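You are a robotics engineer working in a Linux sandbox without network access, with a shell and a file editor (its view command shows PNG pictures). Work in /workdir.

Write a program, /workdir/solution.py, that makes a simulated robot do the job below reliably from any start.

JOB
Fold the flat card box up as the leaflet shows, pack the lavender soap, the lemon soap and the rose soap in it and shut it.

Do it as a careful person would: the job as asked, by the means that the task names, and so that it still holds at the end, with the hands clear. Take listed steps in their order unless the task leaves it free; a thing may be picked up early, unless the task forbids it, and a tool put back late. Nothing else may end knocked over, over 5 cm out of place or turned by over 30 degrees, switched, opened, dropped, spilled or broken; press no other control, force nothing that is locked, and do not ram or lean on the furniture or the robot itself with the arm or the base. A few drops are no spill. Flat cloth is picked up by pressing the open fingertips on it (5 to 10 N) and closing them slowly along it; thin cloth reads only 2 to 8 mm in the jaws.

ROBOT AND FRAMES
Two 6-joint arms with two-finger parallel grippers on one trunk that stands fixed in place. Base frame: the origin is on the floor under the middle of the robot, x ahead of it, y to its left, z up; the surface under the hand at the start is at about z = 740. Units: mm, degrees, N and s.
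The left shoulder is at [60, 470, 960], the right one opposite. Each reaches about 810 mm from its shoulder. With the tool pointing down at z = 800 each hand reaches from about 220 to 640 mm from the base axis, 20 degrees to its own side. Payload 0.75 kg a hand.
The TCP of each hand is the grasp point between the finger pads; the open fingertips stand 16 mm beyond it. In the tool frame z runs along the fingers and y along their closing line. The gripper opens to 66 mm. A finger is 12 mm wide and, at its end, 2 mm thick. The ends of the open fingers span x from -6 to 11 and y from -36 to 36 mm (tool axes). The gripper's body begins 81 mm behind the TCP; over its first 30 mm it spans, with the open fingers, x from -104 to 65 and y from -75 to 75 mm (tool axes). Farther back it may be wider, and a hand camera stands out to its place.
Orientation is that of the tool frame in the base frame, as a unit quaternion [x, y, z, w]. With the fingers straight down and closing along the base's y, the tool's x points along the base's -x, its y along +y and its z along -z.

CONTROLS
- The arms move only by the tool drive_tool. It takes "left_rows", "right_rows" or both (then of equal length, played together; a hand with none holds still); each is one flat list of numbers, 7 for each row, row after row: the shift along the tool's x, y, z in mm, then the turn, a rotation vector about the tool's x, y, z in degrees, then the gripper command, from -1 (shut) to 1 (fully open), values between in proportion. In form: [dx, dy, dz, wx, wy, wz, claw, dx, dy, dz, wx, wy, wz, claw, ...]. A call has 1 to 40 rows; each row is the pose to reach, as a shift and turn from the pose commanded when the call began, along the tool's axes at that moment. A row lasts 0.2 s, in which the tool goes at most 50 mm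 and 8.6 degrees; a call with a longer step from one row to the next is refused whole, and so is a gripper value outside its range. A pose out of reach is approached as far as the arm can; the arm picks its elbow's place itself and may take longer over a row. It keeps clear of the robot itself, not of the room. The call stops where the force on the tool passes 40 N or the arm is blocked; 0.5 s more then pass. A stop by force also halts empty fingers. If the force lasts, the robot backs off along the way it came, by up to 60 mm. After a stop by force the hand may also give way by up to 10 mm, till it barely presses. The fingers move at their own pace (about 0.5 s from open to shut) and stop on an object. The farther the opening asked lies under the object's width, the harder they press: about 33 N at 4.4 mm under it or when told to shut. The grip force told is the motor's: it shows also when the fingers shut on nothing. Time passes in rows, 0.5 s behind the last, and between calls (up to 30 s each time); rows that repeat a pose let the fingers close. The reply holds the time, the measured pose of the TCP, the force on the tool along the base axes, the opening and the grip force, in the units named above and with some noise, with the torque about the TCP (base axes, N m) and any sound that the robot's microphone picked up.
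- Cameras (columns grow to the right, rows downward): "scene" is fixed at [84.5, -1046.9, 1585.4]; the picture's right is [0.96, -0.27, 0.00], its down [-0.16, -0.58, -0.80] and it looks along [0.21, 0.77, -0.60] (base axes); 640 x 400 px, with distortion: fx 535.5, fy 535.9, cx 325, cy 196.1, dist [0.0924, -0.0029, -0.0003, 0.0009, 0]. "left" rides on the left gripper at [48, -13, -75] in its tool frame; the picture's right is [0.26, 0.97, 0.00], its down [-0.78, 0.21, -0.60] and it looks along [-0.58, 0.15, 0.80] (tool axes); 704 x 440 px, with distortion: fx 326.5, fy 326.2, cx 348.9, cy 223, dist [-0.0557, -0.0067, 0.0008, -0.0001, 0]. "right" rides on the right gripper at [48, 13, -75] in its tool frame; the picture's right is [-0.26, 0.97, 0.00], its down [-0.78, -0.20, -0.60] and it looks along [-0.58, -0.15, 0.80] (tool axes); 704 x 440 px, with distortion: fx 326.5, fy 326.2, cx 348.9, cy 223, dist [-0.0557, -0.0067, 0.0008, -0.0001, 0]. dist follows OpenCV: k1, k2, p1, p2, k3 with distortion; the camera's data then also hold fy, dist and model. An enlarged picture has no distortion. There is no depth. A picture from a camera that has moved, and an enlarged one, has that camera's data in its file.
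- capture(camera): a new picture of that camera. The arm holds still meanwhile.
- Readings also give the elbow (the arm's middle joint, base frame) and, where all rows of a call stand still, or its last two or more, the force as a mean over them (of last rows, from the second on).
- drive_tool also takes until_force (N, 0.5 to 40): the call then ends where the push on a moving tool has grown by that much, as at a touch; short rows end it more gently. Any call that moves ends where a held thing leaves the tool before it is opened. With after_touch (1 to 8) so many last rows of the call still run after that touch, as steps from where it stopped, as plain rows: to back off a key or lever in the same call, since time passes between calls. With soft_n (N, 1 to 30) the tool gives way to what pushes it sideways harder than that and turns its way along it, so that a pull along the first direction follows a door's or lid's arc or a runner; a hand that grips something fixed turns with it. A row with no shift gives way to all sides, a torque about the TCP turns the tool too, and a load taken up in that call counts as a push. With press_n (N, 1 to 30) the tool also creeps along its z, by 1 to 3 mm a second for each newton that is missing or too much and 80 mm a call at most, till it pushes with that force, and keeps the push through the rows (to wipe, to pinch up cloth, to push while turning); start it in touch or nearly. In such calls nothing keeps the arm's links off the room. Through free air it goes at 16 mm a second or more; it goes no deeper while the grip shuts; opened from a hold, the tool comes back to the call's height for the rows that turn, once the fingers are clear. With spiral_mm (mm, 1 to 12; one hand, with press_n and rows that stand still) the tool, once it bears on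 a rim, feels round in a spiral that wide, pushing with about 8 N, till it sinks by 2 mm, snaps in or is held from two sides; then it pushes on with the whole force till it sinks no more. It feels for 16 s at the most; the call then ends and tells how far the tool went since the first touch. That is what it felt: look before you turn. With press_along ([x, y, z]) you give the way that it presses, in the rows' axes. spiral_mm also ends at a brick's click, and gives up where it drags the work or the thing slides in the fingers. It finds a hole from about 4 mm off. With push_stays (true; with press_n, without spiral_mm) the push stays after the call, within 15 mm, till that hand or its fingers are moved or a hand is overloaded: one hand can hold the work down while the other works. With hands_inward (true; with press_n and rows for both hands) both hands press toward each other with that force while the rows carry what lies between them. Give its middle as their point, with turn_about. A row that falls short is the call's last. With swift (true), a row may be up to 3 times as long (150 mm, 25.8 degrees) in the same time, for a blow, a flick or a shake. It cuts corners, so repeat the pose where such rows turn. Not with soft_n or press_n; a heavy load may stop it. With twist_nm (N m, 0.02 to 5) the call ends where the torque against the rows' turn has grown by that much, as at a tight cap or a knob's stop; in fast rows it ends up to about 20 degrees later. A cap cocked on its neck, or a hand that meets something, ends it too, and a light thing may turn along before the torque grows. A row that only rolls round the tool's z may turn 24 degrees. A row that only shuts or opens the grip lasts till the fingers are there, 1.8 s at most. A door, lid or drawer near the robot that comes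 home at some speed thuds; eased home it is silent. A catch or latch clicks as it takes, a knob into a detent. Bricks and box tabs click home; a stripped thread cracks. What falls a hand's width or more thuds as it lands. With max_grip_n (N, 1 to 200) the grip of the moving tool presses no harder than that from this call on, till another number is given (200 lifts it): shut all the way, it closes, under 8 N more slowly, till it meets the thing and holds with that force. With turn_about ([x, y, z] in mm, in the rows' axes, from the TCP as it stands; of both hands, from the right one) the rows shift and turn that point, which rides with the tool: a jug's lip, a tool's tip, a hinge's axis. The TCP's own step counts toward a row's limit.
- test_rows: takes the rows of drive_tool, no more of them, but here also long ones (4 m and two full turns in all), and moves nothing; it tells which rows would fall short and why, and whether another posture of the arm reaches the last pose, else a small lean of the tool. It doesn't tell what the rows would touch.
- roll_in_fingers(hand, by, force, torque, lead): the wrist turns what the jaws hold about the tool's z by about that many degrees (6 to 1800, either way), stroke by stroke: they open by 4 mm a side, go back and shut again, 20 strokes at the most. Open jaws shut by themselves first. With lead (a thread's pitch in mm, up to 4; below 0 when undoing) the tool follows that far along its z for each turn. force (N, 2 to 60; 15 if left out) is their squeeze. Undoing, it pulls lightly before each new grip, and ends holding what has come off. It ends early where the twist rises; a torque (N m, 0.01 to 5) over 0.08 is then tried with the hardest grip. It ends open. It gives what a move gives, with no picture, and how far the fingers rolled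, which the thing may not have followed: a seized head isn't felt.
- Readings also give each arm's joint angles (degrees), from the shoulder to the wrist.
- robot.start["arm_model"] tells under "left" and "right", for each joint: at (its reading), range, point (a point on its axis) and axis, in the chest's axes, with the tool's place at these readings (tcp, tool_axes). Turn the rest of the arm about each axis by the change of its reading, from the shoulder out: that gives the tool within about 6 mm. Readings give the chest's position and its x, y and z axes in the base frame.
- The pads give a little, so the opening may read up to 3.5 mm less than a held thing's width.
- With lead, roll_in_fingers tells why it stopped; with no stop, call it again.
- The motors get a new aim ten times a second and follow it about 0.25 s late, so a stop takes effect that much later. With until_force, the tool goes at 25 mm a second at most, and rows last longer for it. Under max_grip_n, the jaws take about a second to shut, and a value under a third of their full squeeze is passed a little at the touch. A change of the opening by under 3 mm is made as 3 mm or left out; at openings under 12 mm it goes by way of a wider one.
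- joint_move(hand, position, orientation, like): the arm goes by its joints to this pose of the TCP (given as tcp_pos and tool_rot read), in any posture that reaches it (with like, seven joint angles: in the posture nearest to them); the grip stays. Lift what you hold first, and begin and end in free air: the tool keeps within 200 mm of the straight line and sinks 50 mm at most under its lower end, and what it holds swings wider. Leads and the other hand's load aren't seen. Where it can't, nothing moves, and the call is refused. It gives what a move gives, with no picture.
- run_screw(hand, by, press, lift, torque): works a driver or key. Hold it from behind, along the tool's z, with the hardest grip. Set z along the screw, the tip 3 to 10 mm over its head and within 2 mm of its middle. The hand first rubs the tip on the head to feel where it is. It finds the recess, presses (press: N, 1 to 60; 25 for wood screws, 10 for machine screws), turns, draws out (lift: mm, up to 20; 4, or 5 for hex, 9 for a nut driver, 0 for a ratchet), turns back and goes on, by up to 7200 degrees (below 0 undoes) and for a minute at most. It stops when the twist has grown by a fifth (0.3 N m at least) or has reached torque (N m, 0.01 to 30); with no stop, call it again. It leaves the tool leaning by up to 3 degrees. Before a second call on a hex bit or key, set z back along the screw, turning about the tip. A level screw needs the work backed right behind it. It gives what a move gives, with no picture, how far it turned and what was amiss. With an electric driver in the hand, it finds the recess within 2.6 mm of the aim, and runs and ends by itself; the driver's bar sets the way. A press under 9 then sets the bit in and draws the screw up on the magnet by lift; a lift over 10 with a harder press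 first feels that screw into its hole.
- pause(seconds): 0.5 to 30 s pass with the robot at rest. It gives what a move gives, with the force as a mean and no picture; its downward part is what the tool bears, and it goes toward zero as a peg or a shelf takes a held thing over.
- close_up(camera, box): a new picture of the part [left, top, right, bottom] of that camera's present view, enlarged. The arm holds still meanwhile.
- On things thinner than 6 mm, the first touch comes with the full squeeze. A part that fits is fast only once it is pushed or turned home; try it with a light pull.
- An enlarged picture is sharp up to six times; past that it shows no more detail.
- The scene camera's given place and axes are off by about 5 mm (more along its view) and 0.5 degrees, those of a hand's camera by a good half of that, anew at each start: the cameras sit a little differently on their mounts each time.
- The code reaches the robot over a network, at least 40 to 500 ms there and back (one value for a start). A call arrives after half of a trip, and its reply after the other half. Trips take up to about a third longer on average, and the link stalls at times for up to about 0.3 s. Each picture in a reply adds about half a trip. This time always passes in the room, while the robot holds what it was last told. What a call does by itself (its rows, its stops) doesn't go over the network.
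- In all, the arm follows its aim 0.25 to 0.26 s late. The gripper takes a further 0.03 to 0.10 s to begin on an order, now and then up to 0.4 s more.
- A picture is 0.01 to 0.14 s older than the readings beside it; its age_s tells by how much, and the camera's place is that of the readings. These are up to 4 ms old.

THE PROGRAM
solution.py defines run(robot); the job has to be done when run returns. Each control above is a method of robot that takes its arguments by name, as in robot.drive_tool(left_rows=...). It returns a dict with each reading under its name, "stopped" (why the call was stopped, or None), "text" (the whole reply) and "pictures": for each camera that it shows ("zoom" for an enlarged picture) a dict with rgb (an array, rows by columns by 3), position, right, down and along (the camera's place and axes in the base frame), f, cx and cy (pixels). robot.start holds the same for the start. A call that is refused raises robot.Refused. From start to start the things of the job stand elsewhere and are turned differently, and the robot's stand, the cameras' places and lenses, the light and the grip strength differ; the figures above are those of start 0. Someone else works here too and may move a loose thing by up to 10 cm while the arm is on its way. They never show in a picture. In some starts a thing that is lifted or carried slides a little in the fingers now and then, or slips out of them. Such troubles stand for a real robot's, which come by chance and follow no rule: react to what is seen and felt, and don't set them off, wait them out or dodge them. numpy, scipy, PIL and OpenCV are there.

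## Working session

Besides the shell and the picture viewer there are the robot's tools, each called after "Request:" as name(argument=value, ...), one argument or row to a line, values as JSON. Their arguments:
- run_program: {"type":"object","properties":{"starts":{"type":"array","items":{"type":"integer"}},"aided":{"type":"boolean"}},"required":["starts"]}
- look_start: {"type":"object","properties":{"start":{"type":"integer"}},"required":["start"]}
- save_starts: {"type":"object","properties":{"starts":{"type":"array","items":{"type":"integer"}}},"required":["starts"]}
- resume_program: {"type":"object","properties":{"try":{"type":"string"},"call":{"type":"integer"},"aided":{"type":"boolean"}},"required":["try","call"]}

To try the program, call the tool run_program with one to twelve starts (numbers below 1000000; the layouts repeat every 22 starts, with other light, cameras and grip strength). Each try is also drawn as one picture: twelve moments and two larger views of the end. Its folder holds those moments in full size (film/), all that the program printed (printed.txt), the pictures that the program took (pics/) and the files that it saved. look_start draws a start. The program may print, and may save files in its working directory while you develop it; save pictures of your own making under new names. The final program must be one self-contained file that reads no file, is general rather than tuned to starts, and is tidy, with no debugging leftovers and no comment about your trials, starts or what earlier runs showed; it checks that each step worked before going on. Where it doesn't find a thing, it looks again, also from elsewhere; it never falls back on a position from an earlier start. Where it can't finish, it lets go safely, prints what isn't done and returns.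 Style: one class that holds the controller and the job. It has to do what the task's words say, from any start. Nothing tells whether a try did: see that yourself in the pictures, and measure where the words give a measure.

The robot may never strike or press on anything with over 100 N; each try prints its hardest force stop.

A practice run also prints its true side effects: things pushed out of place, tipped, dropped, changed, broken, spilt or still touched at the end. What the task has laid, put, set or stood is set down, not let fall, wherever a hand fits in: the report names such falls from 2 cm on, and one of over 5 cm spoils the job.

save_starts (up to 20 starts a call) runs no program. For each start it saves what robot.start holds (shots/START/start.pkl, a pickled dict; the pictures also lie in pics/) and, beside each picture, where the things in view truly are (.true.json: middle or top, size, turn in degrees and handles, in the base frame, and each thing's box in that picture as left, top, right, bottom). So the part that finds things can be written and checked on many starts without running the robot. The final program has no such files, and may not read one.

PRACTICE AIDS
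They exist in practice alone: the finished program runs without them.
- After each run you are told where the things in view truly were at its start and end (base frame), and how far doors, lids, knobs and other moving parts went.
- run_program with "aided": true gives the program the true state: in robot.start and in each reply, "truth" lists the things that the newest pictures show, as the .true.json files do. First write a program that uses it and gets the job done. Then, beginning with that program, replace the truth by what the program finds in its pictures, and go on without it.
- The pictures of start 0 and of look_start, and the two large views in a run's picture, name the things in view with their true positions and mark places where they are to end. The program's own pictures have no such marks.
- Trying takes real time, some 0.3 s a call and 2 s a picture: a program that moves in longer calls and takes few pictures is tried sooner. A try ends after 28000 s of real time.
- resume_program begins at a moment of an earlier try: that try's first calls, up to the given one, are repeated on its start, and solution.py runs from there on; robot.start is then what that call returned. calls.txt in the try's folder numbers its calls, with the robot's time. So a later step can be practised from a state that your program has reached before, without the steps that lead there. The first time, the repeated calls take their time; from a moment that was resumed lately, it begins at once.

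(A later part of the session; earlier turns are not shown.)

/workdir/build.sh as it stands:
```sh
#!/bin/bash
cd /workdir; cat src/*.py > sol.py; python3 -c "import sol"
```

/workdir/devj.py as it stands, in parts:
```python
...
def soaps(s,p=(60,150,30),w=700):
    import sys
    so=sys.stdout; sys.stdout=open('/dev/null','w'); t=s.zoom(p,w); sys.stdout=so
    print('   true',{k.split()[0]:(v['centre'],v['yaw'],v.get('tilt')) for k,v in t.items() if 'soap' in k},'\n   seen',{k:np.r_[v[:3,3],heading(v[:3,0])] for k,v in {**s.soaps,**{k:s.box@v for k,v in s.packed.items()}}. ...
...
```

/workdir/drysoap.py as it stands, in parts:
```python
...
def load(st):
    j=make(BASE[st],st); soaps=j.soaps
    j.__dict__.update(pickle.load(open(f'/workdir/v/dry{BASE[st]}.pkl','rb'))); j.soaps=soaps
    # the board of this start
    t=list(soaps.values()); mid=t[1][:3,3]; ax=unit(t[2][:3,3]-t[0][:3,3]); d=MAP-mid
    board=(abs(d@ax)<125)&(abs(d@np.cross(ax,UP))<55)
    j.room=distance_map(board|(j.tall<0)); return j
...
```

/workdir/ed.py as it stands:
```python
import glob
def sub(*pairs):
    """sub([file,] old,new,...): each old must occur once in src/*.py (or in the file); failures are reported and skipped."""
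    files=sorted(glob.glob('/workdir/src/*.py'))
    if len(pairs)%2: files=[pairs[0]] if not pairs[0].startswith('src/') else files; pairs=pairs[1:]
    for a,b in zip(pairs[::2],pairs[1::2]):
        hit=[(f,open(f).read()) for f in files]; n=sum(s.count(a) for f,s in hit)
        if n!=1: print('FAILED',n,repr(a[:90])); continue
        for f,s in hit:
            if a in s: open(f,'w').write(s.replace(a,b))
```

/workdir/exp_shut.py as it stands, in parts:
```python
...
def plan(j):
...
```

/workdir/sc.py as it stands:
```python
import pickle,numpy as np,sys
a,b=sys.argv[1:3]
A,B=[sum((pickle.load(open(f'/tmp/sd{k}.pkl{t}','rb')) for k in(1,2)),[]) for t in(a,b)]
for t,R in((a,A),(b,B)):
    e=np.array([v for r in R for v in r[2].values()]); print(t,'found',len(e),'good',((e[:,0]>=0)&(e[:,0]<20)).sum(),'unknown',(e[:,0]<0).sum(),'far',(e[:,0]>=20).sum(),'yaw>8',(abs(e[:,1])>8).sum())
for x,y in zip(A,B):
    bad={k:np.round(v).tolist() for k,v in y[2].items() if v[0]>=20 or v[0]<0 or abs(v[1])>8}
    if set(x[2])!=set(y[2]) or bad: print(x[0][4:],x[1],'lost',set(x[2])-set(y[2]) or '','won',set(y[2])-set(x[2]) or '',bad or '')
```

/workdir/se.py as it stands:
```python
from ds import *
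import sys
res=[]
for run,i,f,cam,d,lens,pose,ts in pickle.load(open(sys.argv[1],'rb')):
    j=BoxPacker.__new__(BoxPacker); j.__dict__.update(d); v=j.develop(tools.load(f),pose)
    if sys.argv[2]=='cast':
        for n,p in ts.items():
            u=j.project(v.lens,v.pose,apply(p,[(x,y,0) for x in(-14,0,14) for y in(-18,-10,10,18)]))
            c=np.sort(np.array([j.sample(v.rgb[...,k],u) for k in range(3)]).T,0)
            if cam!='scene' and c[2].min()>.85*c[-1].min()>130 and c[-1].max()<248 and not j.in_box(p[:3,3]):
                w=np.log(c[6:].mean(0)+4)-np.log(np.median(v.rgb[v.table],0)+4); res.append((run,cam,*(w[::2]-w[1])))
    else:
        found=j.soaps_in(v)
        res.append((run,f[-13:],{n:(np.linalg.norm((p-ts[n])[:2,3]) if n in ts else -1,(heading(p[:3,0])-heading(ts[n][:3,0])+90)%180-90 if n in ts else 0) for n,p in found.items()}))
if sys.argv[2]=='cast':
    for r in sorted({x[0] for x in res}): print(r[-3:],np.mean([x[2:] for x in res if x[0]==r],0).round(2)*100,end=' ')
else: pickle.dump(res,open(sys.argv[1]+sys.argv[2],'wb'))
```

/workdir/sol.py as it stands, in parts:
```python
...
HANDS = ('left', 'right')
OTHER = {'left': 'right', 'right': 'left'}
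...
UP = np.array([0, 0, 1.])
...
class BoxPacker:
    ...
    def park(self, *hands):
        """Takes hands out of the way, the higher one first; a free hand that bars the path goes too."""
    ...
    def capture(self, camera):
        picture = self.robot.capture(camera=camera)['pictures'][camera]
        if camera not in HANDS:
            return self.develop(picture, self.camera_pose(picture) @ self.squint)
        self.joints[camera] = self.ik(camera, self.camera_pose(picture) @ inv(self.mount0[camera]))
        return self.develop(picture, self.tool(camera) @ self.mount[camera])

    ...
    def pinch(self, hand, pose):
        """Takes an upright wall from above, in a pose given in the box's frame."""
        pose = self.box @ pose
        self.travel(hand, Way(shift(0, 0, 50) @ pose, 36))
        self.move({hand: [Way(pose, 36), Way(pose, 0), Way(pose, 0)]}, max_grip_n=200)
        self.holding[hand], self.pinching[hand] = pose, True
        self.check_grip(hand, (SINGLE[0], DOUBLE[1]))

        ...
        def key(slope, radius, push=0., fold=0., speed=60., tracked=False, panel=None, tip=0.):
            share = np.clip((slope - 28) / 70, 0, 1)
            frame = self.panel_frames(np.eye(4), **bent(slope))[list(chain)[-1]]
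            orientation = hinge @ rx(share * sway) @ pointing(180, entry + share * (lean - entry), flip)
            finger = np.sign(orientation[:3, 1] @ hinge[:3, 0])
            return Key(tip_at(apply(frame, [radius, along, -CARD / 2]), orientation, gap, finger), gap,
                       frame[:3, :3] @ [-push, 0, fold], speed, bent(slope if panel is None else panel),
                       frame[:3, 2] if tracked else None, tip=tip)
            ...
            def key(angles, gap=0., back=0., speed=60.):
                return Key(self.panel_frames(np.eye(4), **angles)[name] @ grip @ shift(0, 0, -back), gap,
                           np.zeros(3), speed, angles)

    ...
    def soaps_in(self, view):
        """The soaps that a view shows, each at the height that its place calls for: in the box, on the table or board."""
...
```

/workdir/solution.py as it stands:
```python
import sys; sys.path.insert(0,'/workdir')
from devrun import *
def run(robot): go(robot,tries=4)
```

View /workdir/v/s.png

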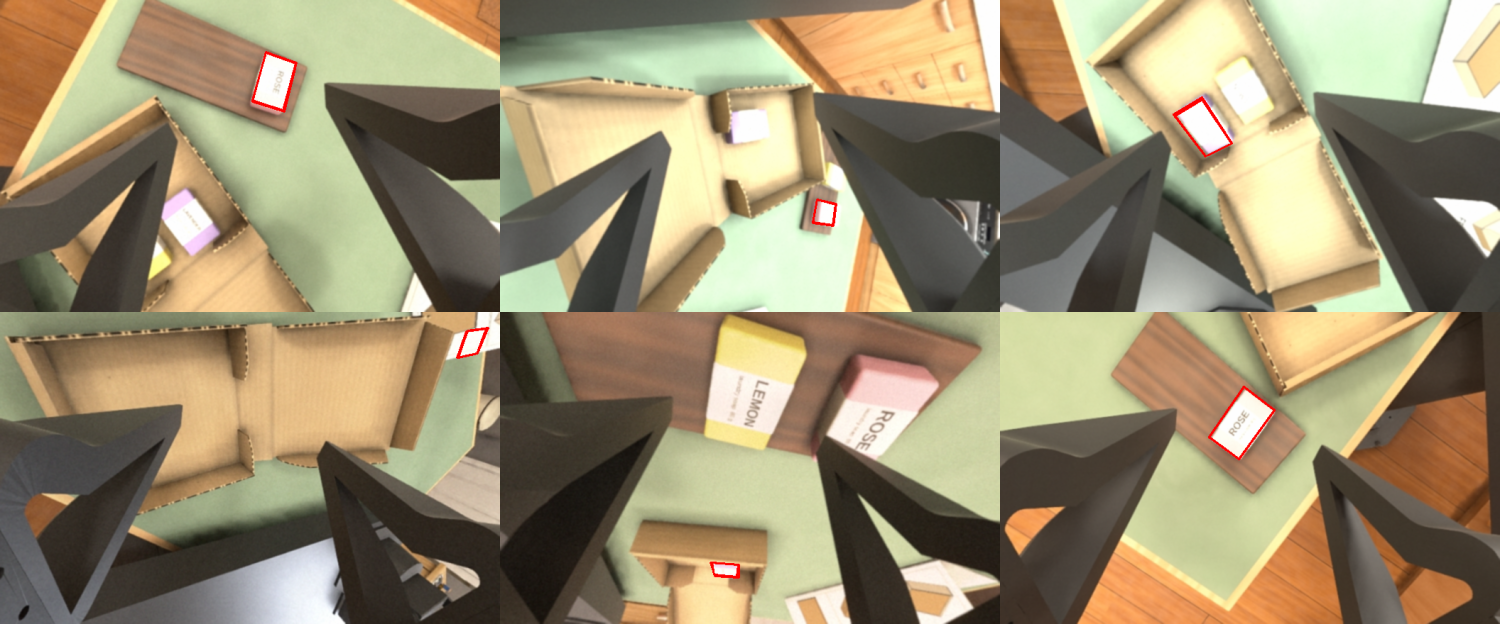

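```bash
cd /workdir && export OMP_NUM_THREADS=1 OPENBLAS_NUM_THREADS=1; python3 - <<'E'
from ed import sub
sub('''        The hue is taken against the white band. The pale rose may be overexposed to nearly white."""''',
'''        The hue is taken against the white band. A soap that is overexposed to nearly white is known
        only by lying where it was last seen."""''',
'''        glare = (name == 'rose') & (white.min(1, keepdims=True) > np.log(254))''',
'''        strayed = np.linalg.norm((poses - self.soaps.get(name, np.inf))[:, :2, 3], axis=1)
        glare = (white.min(1) > np.log(253)) & (strayed < 35)''',
'''            bleached = glare & (ends[..., 0] > -.02) & (tints[..., 1] > -.055) & (tints[..., 1] < .01)
''','''            bleached = glare[:, None] & (ends.min(-1) > -.13)
''',
'''                yield self.soaps.pop(name)[:3, 3]
            self.park(*HANDS)
            if name in (soaps := self.soaps_in(self.capture('scene'))):
                yield soaps[name][:3, 3]
''','''                yield self.soaps[name][:3, 3]
                del self.soaps[name]
            self.park(*HANDS)
            if name in (soaps := self.soaps_in(self.capture('scene'))):
                yield self.soaps.setdefault(name, soaps[name])[:3, 3]
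                del self.soaps[name]
''',
# ears: lighter press
'''    @staticmethod
    def bracing(force, pinch, tip=0.):
        """The force with which one hand holds the card against the other's."""
        return np.multiply(force, [-1, -1, 0]) * (.9 if tip else .6) - (0 if tip else 18 if pinch else 22) * UP
''','''    @staticmethod
    def pressure(keys, pinch):
        """How hard one hand presses the card down while the other goes through keys."""
        return 18. if pinch else 22. if any(np.any(key.force) for key in keys) else 17.

    @staticmethod
    def bracing(force, pressure, tip=0.):
        """The force with which one hand holds the card against the other's."""
        return np.multiply(force, [-1, -1, 0]) * (.9 if tip else .6) - (0 if tip else pressure) * UP
''',
'''self.bracing(max((key.force for key in keys), key=np.linalg.norm), not spots)''',
'''self.bracing(max((key.force for key in keys), key=np.linalg.norm),
                                           self.pressure(keys, not spots))''',
'''self.bracing(pending[-1].force, self.pinching[other], key.tip)''','''self.bracing(pending[-1].force, pressure, key.tip)''',
'''pending, braces = OTHER[hand], self.box[:3, :3], 0., [], []
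        self.watched = False
''','''pending, braces = OTHER[hand], self.box[:3, :3], 0., [], []
        self.watched, pressure = False, self.pressure(keys, self.pinching[other])
''',
'''            (self.pinch if plan.pinch else self.press)(other, plan.hold)
''','''            if plan.pinch:
                self.pinch(other, plan.hold)
            else:
                self.press(other, plan.hold, self.pressure(plan.keys, False))
''',
'def press(self, hand, pose, force=22.):','def press(self, hand, pose, force):')
E
./build.sh; sed -i 's/j.__dict__.update(d); v=/j.__dict__.update(d); j.soaps={n:shift(12,-10,0)@p for n,p in ts.items()}; v=/' se.py; rm /tmp/sd?.pklnew; python3 se.py /tmp/sd1.pkl new & python3 se.py /tmp/sd2.pkl new; wait; python3 sc.py old new | grep -v "start182.*won {'rose'} $"; grep -n "follow(" src/*.py
```

```text
old found 610 good 599 unknown 0 far 11 yaw>8 10
new found 637 good 626 unknown 0 far 11 yaw>8 12
start182 /388_left.png lost  won  {'rose': [9.0, -8.0]}
start182 397_right.png lost  won {'rose', 'lavender'} 
start185 /312_left.png lost  won  {'rose': [2.0, 10.0]}
start185 /338_left.png lost  won  {'lavender': [34.0, 1.0]}
start186 /353_left.png lost  won {'rose'} {'rose': [7.0, 9.0]}
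start187 371_right.png lost  won {'rose', 'lavender'} {'rose': [27.0, -1.0]}
start187 374_right.png lost  won {'rose'} {'rose': [24.0, -87.0]}
start187 383_right.png lost  won {'lavender'} 
start194 /365_left.png lost  won  {'lavender': [3.0, -12.0]}
start132 /355_left.png lost  won  {'lavender': [5.0, -12.0]}
start133 /359_left.png lost  won {'rose'} 
start133 /386_left.png lost  won {'rose'} 
start133 388_scene.png lost  won  {'lemon': [26.0, -3.0], 'rose': [29.0, 3.0], 'lavender': [29.0, 4.0]}
start133 /397_left.png lost  won {'rose'} 
start133 399_scene.png lost  won  {'rose': [31.0, 7.0], 'lemon': [26.0, -3.0], 'lavender': [29.0, 4.0]}
start135 /344_left.png lost  won  {'rose': [7.0, -10.0]}
start135 /346_left.png lost  won  {'rose': [372.0, 5.0]}
start161 /357_left.png lost  won  {'rose': [11.0, -9.0]}
start161 /401_left.png lost {'lemon'} won {'rose'} 
start163 /348_left.png lost  won  {'lavender': [23.0, 1.0]}
start163 /370_left.png lost  won  {'rose': [7.0, -11.0]}
start170 /334_left.png lost  won  {'rose': [18.0, -12.0]}
start172 /343_left.png lost  won  {'rose': [13.0, -12.0]}
start142 402_right.png lost  won {'rose'} 
start145 /395_left.png lost  won  {'rose': [12.0, -10.0]}
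src/4_plan.py:175:    def follow(self, hand, keys):
src/4_plan.py:233:        self.follow(plan.hand, plan.keys)
src/8_shut.py:45:        self.follow(plan.hand, plan.keys[-6:])
src/9_job.py:47:                self.follow(plan.hand, plan.keys[-10:-1])
src/9_job.py:48:        self.follow(plan.hand, plan.keys[-1:])
```

```bash
cd /workdir && export OMP_NUM_THREADS=1 OPENBLAS_NUM_THREADS=1; python3 - <<'E'
from ed import sub
sub("HUES = {'lavender': (58, 28, -.85), 'lemon': (-87, 19, -.5), 'rose': (8, 34, -.55)}",
"""# The colour of each soap's ends against its band: hue, tolerance, least strength and least brightness.
HUES = {'lavender': (58, 28, .03, -.85), 'lemon': (-87, 19, .1, -.5), 'rose': (8, 34, .03, -.55)}""",
"hue, tolerance, darkest = HUES[name]","hue, tolerance, strength, darkest = HUES[name]",
"np.linalg.norm(tints, axis=-1) / .03, 0, 1)","np.linalg.norm(tints, axis=-1) / strength, 0, 1)")
E
./build.sh; cp /tmp/sd1.pklnew /tmp/sd1.pklb; cp /tmp/sd2.pklnew /tmp/sd2.pklb; (python3 se.py /tmp/sd1.pkl new; python3 se.py /tmp/sd2.pkl new) > /dev/null 2>&1 &
cd /workdir; python3 - <<'E'
import pickle,glob,numpy as np
for run in sorted(glob.glob('runs/07[09]_*')+glob.glob('runs/083_*')):
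    try: log=pickle.load(open(run+'/log.pkl','rb'))
    except: continue
    last={}; ev=[]
    for i,(n,k,r) in enumerate(log):
        for x in r.get('truth',[]):
            if x['name'].endswith(' soap') or x['name'] in('soap board','card box leaflet'):
                c=np.array(x['centre'])
                if x['name'] in last and np.linalg.norm(c-last[x['name']][1])>4 and c[2]>757: ev.append(f"{x['name'].split()[0][:3]}@{last[x['name']][0]}-{i}:{(c-last[x['name']][1]).round().astype(int).tolist()}")
                last[x['name']]=(i,c)
    if ev: print(run[5:],*ev)
E
```

```text
070_start132 lav@285-286:[0, 0, 67] lav@286-287:[93, -338, -8] lav@287-288:[-1, 1, -59] lem@298-299:[-2, 0, 67] lem@299-300:[77, -329, -13] ros@311-312:[1, 0, 65] ros@312-313:[-47, -270, -7] ros@313-314:[-1, 1, -57]
070_start133 lav@75-76:[6, 16, 0] lem@75-76:[8, 19, 0] ros@75-76:[11, 21, 0] lav@314-315:[2, 0, 64] lav@315-316:[-168, -250, -4] lav@316-317:[-3, 1, -59] lem@327-328:[-2, 3, 59] lem@328-329:[-162, -200, -8] lem@329-330:[2, 0, -52] ros@343-344:[-92, 73, 0] ros@355-356:[2, -1, 65] ros@356-357:[-155, -135, -7] ros@357-358:[0, -1, -54]
070_start134 lav@288-289:[2, -1, 65] lav@289-290:[-173, -277, -3] lav@290-291:[-2, 4, -61] lem@301-302:[-2, 2, 60] lem@302-303:[-151, -208, -5] lem@303-304:[0, 0, -55] ros@313-314:[-88, 80, 0] ros@321-322:[0, 0, 62] ros@322-323:[-172, -160, -5] ros@323-324:[0, 1, -55]
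070_start135 lav@289-290:[1, -1, 66] lav@290-291:[154, -356, -9] lav@291-292:[0, 0, -57] lem@302-303:[-2, 0, 66] lem@303-304:[4, -381, -9] lem@304-305:[-1, 0, -57] ros@315-316:[1, -1, 67] ros@316-317:[-57, -305, -9] ros@317-318:[-1, 1, -56]
070_start139 lav@154-155:[-33, 128, 0] lem@154-155:[-61, 112, 0] ros@154-155:[-89, 97, 0] lav@231-232:[2, 18, 0] lem@231-232:[-1, 17, 0] ros@231-232:[-4, 16, 0] lav@259-260:[3, 17, 0] lem@259-260:[0, 17, 0] ros@259-260:[-4, 16, 0]
070_start140 lav@295-296:[1, 1, 66] lav@296-297:[-215, -314, -6] lav@297-298:[-1, 1, -58] lem@307-308:[-67, 63, 0] lem@315-316:[0, -2, 62] lem@316-317:[-142, -334, -7] lem@317-318:[1, -1, -56] ros@327-328:[-14, 9, 0] ros@337-338:[-103, 87, 0] ros@345-346:[1, -2, 64] ros@346-347:[-165, -233, -5] ros@347-348:[0, 4, -59]
070_start142 lav@339-340:[-1, 1, 63] lav@340-341:[-113, -221, -5] lav@341-342:[-1, 0, -58] lem@355-356:[-2, -1, 57] lem@356-357:[-104, -182, 0] lem@357-358:[-1, 0, -57] ros@386-387:[-3, -2, 58] ros@387-388:[-184, -51, 0] ros@388-389:[-1, 0, -57]
070_start143 lav@323-324:[0, -1, 65] lav@324-325:[-42, -219, -15] lem@336-337:[-2, 3, 58] lem@337-338:[-167, -177, -1] lem@338-339:[-1, 3, -60] ros@348-349:[-96, 71, 0] ros@356-357:[-1, 1, 62] ros@357-358:[-122, -111, -2] ros@358-359:[0, 1, -59]
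070_start145 lav@347-348:[-3, 2, 60] lav@348-349:[-213, -159, -4] lav@349-350:[1, 0, -57] lem@360-361:[-1, 0, 58] lem@361-362:[-214, -203, -4] lem@362-363:[2, -2, -54] ros@374-375:[-3, -2, 57] ros@375-376:[-245, -149, 12] ros@376-377:[-56, -14, -10] ros@377-378:[0, 0, -55]
070_start146 lav@295-296:[88, 7, 0] lem@295-296:[54, 7, 0] ros@295-296:[20, 3, 0]
079_start158 lav@305-306:[1, -2, 67] lav@306-307:[154, -371, -10] lav@307-308:[-1, 0, -58] lem@318-319:[0, 0, 67] lem@319-320:[1, -389, -13] ros@331-332:[2, 0, 67] ros@332-333:[-39, -319, -9] ros@333-334:[1, -1, -57]
079_start161 lav@311-312:[0, 0, 65] lav@312-313:[-62, -204, -11] lav@313-314:[0, -2, -53] lem@327-328:[-2, -2, 58] lem@328-329:[-181, -150, -1] lem@329-330:[-1, -1, -56] ros@340-341:[-93, 99, 0]
079_start163 lav@290-291:[1, 0, 62] lav@291-292:[-184, -245, 2] lav@292-293:[-1, 2, -61] lem@303-304:[-2, 2, 56] lem@304-305:[-174, -193, -2] lem@305-306:[0, 2, -55] ros@325-326:[-8, 5, 0] ros@335-336:[-4, 4, 0] ros@345-346:[-110, 74, 0]
079_start168 lem@321-322:[5, -2, 0] lem@322-323:[-3, 2, 66] lem@323-324:[87, -322, -9] lem@324-325:[-1, 1, -58] ros@335-336:[-2, 2, 65] ros@336-337:[-63, -330, -10] ros@337-338:[0, -2, -56] lav@347-348:[89, 7, 0] lav@356-357:[0, -1, 67] lav@357-358:[41, -247, -10] lav@358-359:[0, 0, -56]
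079_start170 lav@290-291:[0, 1, 62] lav@291-292:[-203, -288, -5] lav@292-293:[0, 1, -58] lem@302-303:[-57, 68, 0] lem@310-311:[0, 1, 63] lem@311-312:[-130, -288, -7] lem@312-313:[-1, 1, -57] ros@319-320:[-11, 28, 0] ros@322-323:[-109, 105, -1] ros@330-331:[-1, 1, 65] ros@331-332:[-169, -222, -6] ros@332-333:[1, 0, -57]
079_start172 lav@297-298:[1, 1, 62] lav@298-299:[-181, -270, -2] lav@299-300:[0, 0, -59] lem@310-311:[-2, 2, 59] lem@311-312:[-155, -202, -3] lem@312-313:[-2, 1, -59] ros@322-323:[-89, 104, 0] ros@330-331:[-1, 1, 64] ros@331-332:[-150, -161, -3] ros@332-333:[0, 2, -59]
079_start173 lav@293-294:[0, 0, 64] lav@294-295:[-192, -284, -6] lav@295-296:[-1, 1, -56] lem@306-307:[-4, 2, 60] lem@307-308:[-176, -220, -9] lem@308-309:[0, -2, -52] ros@318-319:[-98, 95, 0] ros@326-327:[0, -1, 63] ros@327-328:[-169, -178, -3] ros@328-329:[2, -1, -59]
079_start175 lav@298-299:[3, -1, 67] lav@299-300:[73, -375, -6] lav@300-301:[1, 0, -58] lem@311-312:[0, 0, 65] lem@312-313:[60, -377, -8] lem@313-314:[0, -1, -58] ros@324-325:[0, 0, 65] ros@325-326:[-55, -303, -7] ros@326-327:[0, 1, -56]
083_start179 lav@289-290:[2, -2, 67] lav@290-291:[154, -362, -10] lav@291-292:[-1, 2, -56] lem@302-303:[-4, 1, 64] lem@303-304:[4, -384, -13] ros@315-316:[2, 0, 68] ros@316-317:[-54, -308, -8] ros@317-318:[-1, 2, -57]
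083_start181 lav@287-288:[0, -1, 67] lav@288-289:[151, -387, -11] lav@289-290:[-1, 0, -57] lem@300-301:[0, 1, 68] lem@301-302:[2, -394, -12] lem@302-303:[-1, 2, -55] ros@313-314:[1, 1, 66] ros@314-315:[-64, -295, -8] ros@315-316:[0, 0, -58]
083_start182 lav@288-289:[-2, 1, 64] lav@289-290:[-57, -237, -9] lem@304-305:[-2, -4, 59] lem@305-306:[-181, -186, 0] lem@306-307:[0, 0, -57] ros@407-408:[0, 0, 58] ros@408-409:[-228, -54, 2] ros@409-410:[0, 0, -57]
083_start185 lav@273-274:[1, 1, 63] lav@274-275:[-192, -275, -2] lav@275-276:[-3, 4, -59] lem@285-286:[-68, 56, 0] lem@293-294:[0, 0, 61] lem@294-295:[-115, -270, -7] ros@305-306:[-112, 77, 0] ros@313-314:[0, 0, 64] ros@314-315:[-176, -164, -1] ros@315-316:[-1, 3, -58]
083_start186 lav@313-314:[0, 2, 63] lav@314-315:[-47, -225, -7] lav@315-316:[-2, 1, -59] lem@329-330:[0, -1, 59] lem@330-331:[-173, -190, 1] lem@331-332:[0, 1, -59] ros@344-345:[-2, -1, 58] ros@345-346:[-219, -54, -3] ros@346-347:[-1, 0, -54]
083_start187 lav@312-313:[0, 1, 64] lav@313-314:[-117, -236, -6] lav@314-315:[-2, 2, -60] lem@328-329:[-2, -1, 56] lem@329-330:[-107, -190, 0] lem@330-331:[2, 4, -52] lem@331-332:[2, 2, -5] ros@341-342:[-94, 72, 0] ros@351-352:[1, 0, 61] ros@352-353:[-92, -128, -3] ros@353-354:[0, 1, -59]
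083_start188 lav@351-352:[-3, 2, 62] lav@352-353:[-127, -242, -9] lem@367-368:[-1, -1, 58] lem@368-369:[-125, -182, -1] lem@369-370:[1, 2, -55] ros@380-381:[-3, -1, 58] ros@381-382:[-240, -73, -1] ros@382-383:[1, 1, -54]
083_start191 lav@306-307:[-1, 1, 62] lav@307-308:[-64, -242, -2] lav@308-309:[-1, 2, -58] lem@319-320:[-1, 0, 63] lem@320-321:[-185, -194, -5] lem@321-322:[0, -1, -55] ros@335-336:[-3, -2, 57] ros@336-337:[-213, -36, -1] ros@337-338:[-1, 1, -56]
083_start194 lav@284-285:[-1, 1, 63] lav@285-286:[-184, -294, -8] lav@286-287:[-2, 3, -54] lem@297-298:[-5, 4, 61] lem@298-299:[-164, -212, -2] lem@299-300:[-1, 1, -60] ros@309-310:[-90, 99, 0] ros@317-318:[0, 0, 61] ros@318-319:[-179, -178, -3] ros@319-320:[0, 2, -58]
083_start196 lav@304-305:[0, 1, 65] lav@305-306:[-163, -269, -5] lav@306-307:[0, 2, -58] lem@316-317:[-58, 65, 0] lem@324-325:[0, 1, 66] lem@325-326:[-93, -265, -7] lem@326-327:[-2, 5, -61] ros@336-337:[-99, 87, 0] ros@344-345:[1, 0, 65] ros@345-346:[-159, -158, -5] ros@346-347:[1, 0, -58]
```

```bash
cd /workdir; sed -n 1,196p src/1_geo.py; awk 'length>120{print FILENAME": "FNR": "length}' src/*.py; python3 -m pyflakes sol.py 2>&1 | head
```

```text
"""Folds a flat card box as its leaflet shows, packs three soaps in it and shuts it.

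Poses are 4 x 4 matrices in mm, angles are in degrees. The box's own frame lies under the middle
of its floor, with y toward the front wall and z up.
"""
import heapq
import re
from collections import namedtuple
from contextlib import suppress
from functools import partial
from itertools import product

import cv2
import numpy as np
from scipy.ndimage import distance_transform_edt, map_coordinates
from scipy.optimize import least_squares
from scipy.spatial.transform import Rotation


def rotation(axis, degrees):
    c, s = np.cos(np.radians(degrees)), np.sin(np.radians(degrees))
    i, j = (axis + 1) % 3, (axis + 2) % 3
    m = np.zeros(np.shape(degrees) + (4, 4))
    m[..., 3, 3] = m[..., axis, axis] = 1
    m[..., i, i] = m[..., j, j] = c
    m[..., j, i], m[..., i, j] = s, -s
    return m


def rx(degrees):
    return rotation(0, degrees)


def ry(degrees):
    return rotation(1, degrees)


def rz(degrees):
    return rotation(2, degrees)


def shift(x, y, z):
    m = np.eye(4)
    m[:3, 3] = x, y, z
    return m


inv = np.linalg.inv


def apply(pose, points):
    return np.asarray(points, float) @ np.swapaxes(pose[..., :3, :3], -1, -2) + (
        pose[..., None, :3, 3] if np.ndim(points) > 1 else pose[..., :3, 3])


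def unit(v):
    return v / (np.linalg.norm(v, axis=-1, keepdims=True) + 1e-9)


def to_vector(pose):
    """A pose as shift and rotation vector."""
    return np.r_[pose[:3, 3], Rotation.from_matrix(pose[:3, :3]).as_rotvec(degrees=True)]


def to_pose(vector):
    pose = shift(*vector[:3])
    pose[:3, :3] = cv2.Rodrigues(np.radians(vector[3:6]))[0]
    return pose


def blend(a, b, t):
    return a @ to_pose(t * to_vector(inv(a) @ b))


def heading(v):
    return np.degrees(np.arctan2(v[..., 1], v[..., 0]))


def pointing(azimuth, tilt, roll):
    """The tool's orientation when it points down, tilted toward an azimuth."""
    return rz(azimuth) @ ry(180 - tilt) @ rz(roll)


def distance_map(blocked):
    """Each square's distance from the blocked ones, below zero among them."""
    return (distance_transform_edt(~blocked) - distance_transform_edt(blocked)) * CELL


def solid(blocked):
    """The blocked squares without specks and slivers."""
    return blocked & (distance_map(distance_map(blocked) < -17) < 25)


# The arms.
HANDS = ('left', 'right')
OTHER = {'left': 'right', 'right': 'left'}
SIGN = {'left': -1, 'right': 1}
SHOULDER = {'left': np.array([60, 470, 960.]), 'right': np.array([60, -470, 960.])}
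UPPER_ARM, FOREARM, WRIST = (59.55, 0, 300), 300, 199.7
JOINT_MIN = np.array([-175, -104, 2, -175, -105, -175.])
JOINT_MAX = np.array([175, 70, 178, 175, 126, 175.])
JOINT_FRICTION = np.array([.23, .75, .55, .2, .2, .4])      # degrees by which a joint trails
JOINT_STIFFNESS = np.array([1.33, 4.3, 3.7, 1.05, 1.25, .5])  # N m per degree
PLATE_FRONT, PLATE_BOTTOM, PLATE_TOP = 171, 773, 833        # the plate that carries the arms
TIP = np.array([2.5, 0, 16.])                               # between the fingertips, tool frame
OPEN = 66.

# Spheres (x, y, z, radius) that fill a finger and the rest of a hand, in the tool frame.
FINGER = np.array([(2.5, 1.5, 12, 4), (-.5, 3.5, 5, 4.5), (5.5, 3.5, 5, 4.5), (-3, 6, -5, 6), (7, 6, -5, 6),
                   (-6, 9, -16, 8), (9, 9, -16, 8), (-10, 12, -28, 10), (12, 12, -28, 10),
                   (-14, 15, -42, 12), (15, 15, -42, 12), (-17, 16, -58, 13), (17, 16, -58, 13)])
PALM = np.array([(x, y, -90, 18) for x in (-7, 7) for y in (-61, -37, -12, 12, 37, 61)]
                + [(55, -13, -86, 18), (55, 13, -86, 18), (32, 0, -103, 22), (-92, 0, -118, 35),
                   (-52, 0, -122, 24), (-4, -14, -115, 33), (-4, 14, -115, 33)])
CUFF = np.array([(0, 0, z, 38) for z in (-152, -180, -205)])
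FINGERS = np.stack([FINGER, FINGER * [1, -1, 1, 1]], 1).reshape(-1, 4)
SLEEVE = np.array([(0, 0, z, 36) for z in range(0, FOREARM, 45)])      # in the forearm's frame
ARM = np.array([(0, 0, 190, 42), (0, 0, 245, 42), (0, 0, 300, 42)])     # in the upper arm's frame
RADII = np.vstack([FINGERS, PALM, CUFF, SLEEVE, ARM])[:, 3]

# The table, and a map of it in small squares.
TABLE, TALLEST, CELL = 740., 280., 5.
MAP = np.stack(np.meshgrid(np.arange(-100, 900, CELL), np.arange(-800, 800, CELL), TABLE, indexing='ij'), -1)[:, :, 0]

# The card: each panel with its parent, its hinge's middle, the heading from the hinge to the
# panel's far edge, and its outline, all as they lie in the flat blank.
CARD = 3.
Panel = namedtuple('Panel', 'parent hinge heading outline')


def both_halves(half):
    return half + [(-x, y) for x, y in reversed(half)]


def mirrored_pair(name, parent, hinge, head, outline):
    return {name + end: Panel(parent and parent.replace('*', end), (s * hinge[0], hinge[1]),
                              90 + s * (head - 90), [(s * x, y) for x, y in outline[::s]])
            for end, s in (('+', 1), ('-', -1))}


PANELS = {
    'floor': Panel(None, (0, 0), 0, both_halves([(91.5, -96.5), (91.5, 96.5)])),
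    **mirrored_pair('side', 'floor', (91.5, 0), 0, [(91.5, -93), (139.2, -93), (139.2, 93), (91.5, 93)]),
    **mirrored_pair('front ear', 'side*', (115, 93), 90,
                    [(94.3, 93), (137.3, 93), (137.3, 133.3), (127.2, 153.2), (94.3, 153.2)]),
    **mirrored_pair('back ear', 'side*', (115, -93.5), -90,
                    [(94.3, -148), (127.3, -148), (137.3, -128), (137.3, -93), (94.3, -93)]),
    'front wall': Panel('floor', (0, 96.5), 90, both_halves([(92.5, 96.5), (92.5, 144.5)])),
    'wall top': Panel('front wall', (0, 144.5), 90, both_halves([(88.7, 144.5), (88.5, 151.5)])),
    'inner wall': Panel('wall top', (0, 151.5), 90, both_halves([
        (88.4, 151.5), (85.9, 197.3), (67.7, 197.3), (66, 200.3), (34, 200.3), (32.3, 197.3)])),
    'back wall': Panel('floor', (0, -96.5), -90, both_halves([(91.3, -145), (91.3, -96.5)])),
    'lid': Panel('back wall', (0, -145), -90, both_halves([(87.5, -327), (87.5, -145)])),
    **mirrored_pair('wing', 'lid', (87.3, -240), 0,
                    [(87.5, -319.8), (126.7, -304.8), (126.7, -194.5), (121.8, -184), (116.1, -174),
                     (110, -165), (103, -157.2), (95, -151.9), (87.5, -150.3)]),
    'flap': Panel('lid', (0, -327), -90, both_halves([(70.3, -366.6), (81.5, -327)])),
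}
NAMES = list(PANELS)
# A hinge's frame has x toward the panel's far edge and y along the crease.
HINGE = {n: shift(*p.hinge, CARD / 2) @ rz(p.heading) for n, p in PANELS.items()}
LOCAL = {n: apply(inv(HINGE[n]), [(x, y, CARD / 2) for x, y in p.outline]) for n, p in PANELS.items()}
LENGTH = {n: LOCAL[n][:, 0].max() for n in NAMES}
EXTENT = np.array([[LOCAL[n].min(0), LOCAL[n].max(0)] for n in NAMES])
LINK = {n: inv(HINGE[p.parent]) @ HINGE[n] for n, p in PANELS.items() if p.parent}
# Panels that hang on one another, and how much each crease bends while the first stays below ELASTIC degrees.
CHAINS = {'front wall': {'front wall': 1, 'wall top': .9, 'inner wall': .85},
          'back wall': {'back wall': 1, 'lid': .85, 'flap': .2}}
SIDES, WINGS, FRONT = ['side+', 'side-'], ['wing+', 'wing-'], list(CHAINS['front wall'])
EARS = ['front ear+', 'front ear-', 'back ear+', 'back ear-']
LID = ['back wall', 'lid', *WINGS, 'flap']
ELASTIC = 12.
INNER_EDGE = 45.8       # the inner wall's length beside its tabs
SINGLE, DOUBLE = (1, 6), (6.5, 12.5)    # the jaws' opening on one panel and on the rolled front wall
FLOOR_SPOTS = list(product(range(-60, 61, 30), repeat=2))
FLAT_SPOTS = FLOOR_SPOTS + list(product(range(-60, 61, 30), (-120, 120, 165)))


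def rim_samples():
    """Points along the panels' edges: panel number, point, direction along the edge and out of it."""
    found = []
    for number, name in enumerate(NAMES):
        for a, b in zip(LOCAL[name], np.roll(LOCAL[name], -1, 0)):
            along = unit(b - a)
            found += [(number, a + along * t, along, np.cross(along, [0, 0, 1]))
                      for t in np.arange(2.5, np.linalg.norm(b - a) - 2, 4)]
    return [np.array(column) for column in zip(*found)]


RIM_PANEL, RIM_POINT, RIM_ALONG, RIM_OUT = rim_samples()

# The soaps: their size, the board's thickness, their places in the box, and the colour of their ends
# against their white band: the hue, as a heading in the plane of red over green and blue over green,
# how far it may be off, and how much darker (as a logarithm) the ends may be.
SOAP, BOARD, LIFT = np.array([75, 46, 22.]), 10., 65.
SLOTS = [shift(x, y, CARD + SOAP[2]) @ rz(turn) for x, y, turn in (
src/2_ctl.py: 30: 121
src/2_ctl.py: 156: 121
src/3_vis.py: 131: 122
src/3_vis.py: 223: 128
src/3_vis.py: 250: 123
src/4_plan.py: 261: 121
src/5_fold.py: 61: 126
src/5_fold.py: 62: 128
src/5_fold.py: 124: 123
src/5_fold.py: 130: 121
src/6_move.py: 24: 122
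src/7_pack.py: 39: 123
src/7_pack.py: 65: 122
src/9_job.py: 33: 126
src/9_job.py: 60: 122
python3.13: No module named pyflakes
```

```bash
cd /workdir && export OMP_NUM_THREADS=1 OPENBLAS_NUM_THREADS=1; sleep 45; python3 sc.py b new | grep -v "lost  won  "; awk 'length>120{print FILENAME": "FNR": "$0}' src/*.py
```

```text
b found 637 good 626 unknown 0 far 11 yaw>8 12
new found 637 good 626 unknown 0 far 11 yaw>8 12
src/2_ctl.py: 30:         self.top = self.room = self.tall = None             # maps of the distance from the table's edge and things on it
src/2_ctl.py: 156:                               (*to_vector(inv(self.commanded[h]) @ row[h][0]), np.clip(2 * row[h][1] / OPEN - 1, -1, 1))]
src/3_vis.py: 131:         return box @ to_pose(x[:6]), dict(zip(hinges, x[6:])), (abs(errors) < 1.2).sum() * (abs(x - guess)[6:] < 25).all()
src/3_vis.py: 223:             return np.r_[np.ravel(errors), np.multiply(heights, 5), x[4:] / np.tile([1, 1, 1, 2, 2, 2, 3, 3, 4, .4, .4, .4], 2),
src/3_vis.py: 250:         ahead, behind = self.lookup(self.tall, apply(self.box, [0, -85, 0]) + np.multiply.outer([100, -100], np.eye(2, 3)))
src/4_plan.py: 261:         """Corrects the box's pose and some hinges' angles from a view, if so many samples agree; returns how many do."""
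src/5_fold.py: 61:             keys += [key(slope, edge - depth, 0, fold, 2 * pace, True) for slope in (*np.linspace(max(now, 76), top, 4), top)]
src/5_fold.py: 62:             keys += [key(top, edge - depth, 0, fold, 0), *(key(slope, edge - depth) for slope in np.linspace(top, rest, 4)[1:]),
src/5_fold.py: 124:                         rolling((90, 10, 8), 15, 4, off=5), rolling((90, 40, 12), 17, 8), rolling((87, 70, 13), 17, 9, -2),
src/5_fold.py: 130:             keys += [straddling(38, 12, 7), straddling(38, 2, 9), straddling(36, 5), straddling(20, 5), straddling(0, 5),
src/6_move.py: 24:                                                self.panel_frames(box), 14)[2] for box in boxes[::4]], axis=0).clip(max=10)
src/7_pack.py: 39:         red, green, blue = np.moveaxis(view.rgb / (np.median(view.rgb[view.table], 0) if view.table.any() else 128), -1, 0)
src/7_pack.py: 65:         """The soaps that a view shows, each at the height that its place calls for: in the box, on the table or board."""
src/9_job.py: 33:         hand = self.fold(Step(self.wall_options('front wall', 112, 57, 10 + 1.5 * min(self.again, 2), 3.5), FRONT, FRONT[:1]))
src/9_job.py: 60:                                 [name, 'flap', 'lid'], ['back wall', name]) for name in WINGS if name not in self.folded))
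```

```bash
cd /workdir && cat build.sh && wc -l src/*.py && awk 'length>120{print FILENAME": "FNR": "$0}' src/*.py
```

```text
#!/bin/bash
cd /workdir; cat src/*.py > sol.py; python3 -c "import sol"
   245 src/1_geo.py
   325 src/2_ctl.py
   268 src/3_vis.py
   306 src/4_plan.py
   170 src/5_fold.py
    85 src/6_move.py
   218 src/7_pack.py
    47 src/8_shut.py
   159 src/9_job.py
  1823 total
src/2_ctl.py: 30:         self.top = self.room = self.tall = None             # maps of the distance from the table's edge and things on it
src/2_ctl.py: 156:                               (*to_vector(inv(self.commanded[h]) @ row[h][0]), np.clip(2 * row[h][1] / OPEN - 1, -1, 1))]
src/3_vis.py: 131:         return box @ to_pose(x[:6]), dict(zip(hinges, x[6:])), (abs(errors) < 1.2).sum() * (abs(x - guess)[6:] < 25).all()
src/3_vis.py: 223:             return np.r_[np.ravel(errors), np.multiply(heights, 5), x[4:] / np.tile([1, 1, 1, 2, 2, 2, 3, 3, 4, .4, .4, .4], 2),
src/3_vis.py: 250:         ahead, behind = self.lookup(self.tall, apply(self.box, [0, -85, 0]) + np.multiply.outer([100, -100], np.eye(2, 3)))
src/4_plan.py: 261:         """Corrects the box's pose and some hinges' angles from a view, if so many samples agree; returns how many do."""
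src/5_fold.py: 61:             keys += [key(slope, edge - depth, 0, fold, 2 * pace, True) for slope in (*np.linspace(max(now, 76), top, 4), top)]
src/5_fold.py: 62:             keys += [key(top, edge - depth, 0, fold, 0), *(key(slope, edge - depth) for slope in np.linspace(top, rest, 4)[1:]),
src/5_fold.py: 124:                         rolling((90, 10, 8), 15, 4, off=5), rolling((90, 40, 12), 17, 8), rolling((87, 70, 13), 17, 9, -2),
src/5_fold.py: 130:             keys += [straddling(38, 12, 7), straddling(38, 2, 9), straddling(36, 5), straddling(20, 5), straddling(0, 5),
src/6_move.py: 24:                                                self.panel_frames(box), 14)[2] for box in boxes[::4]], axis=0).clip(max=10)
src/7_pack.py: 39:         red, green, blue = np.moveaxis(view.rgb / (np.median(view.rgb[view.table], 0) if view.table.any() else 128), -1, 0)
src/7_pack.py: 65:         """The soaps that a view shows, each at the height that its place calls for: in the box, on the table or board."""
src/9_job.py: 33:         hand = self.fold(Step(self.wall_options('front wall', 112, 57, 10 + 1.5 * min(self.again, 2), 3.5), FRONT, FRONT[:1]))
src/9_job.py: 60:                                 [name, 'flap', 'lid'], ['back wall', name]) for name in WINGS if name not in self.folded))
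```

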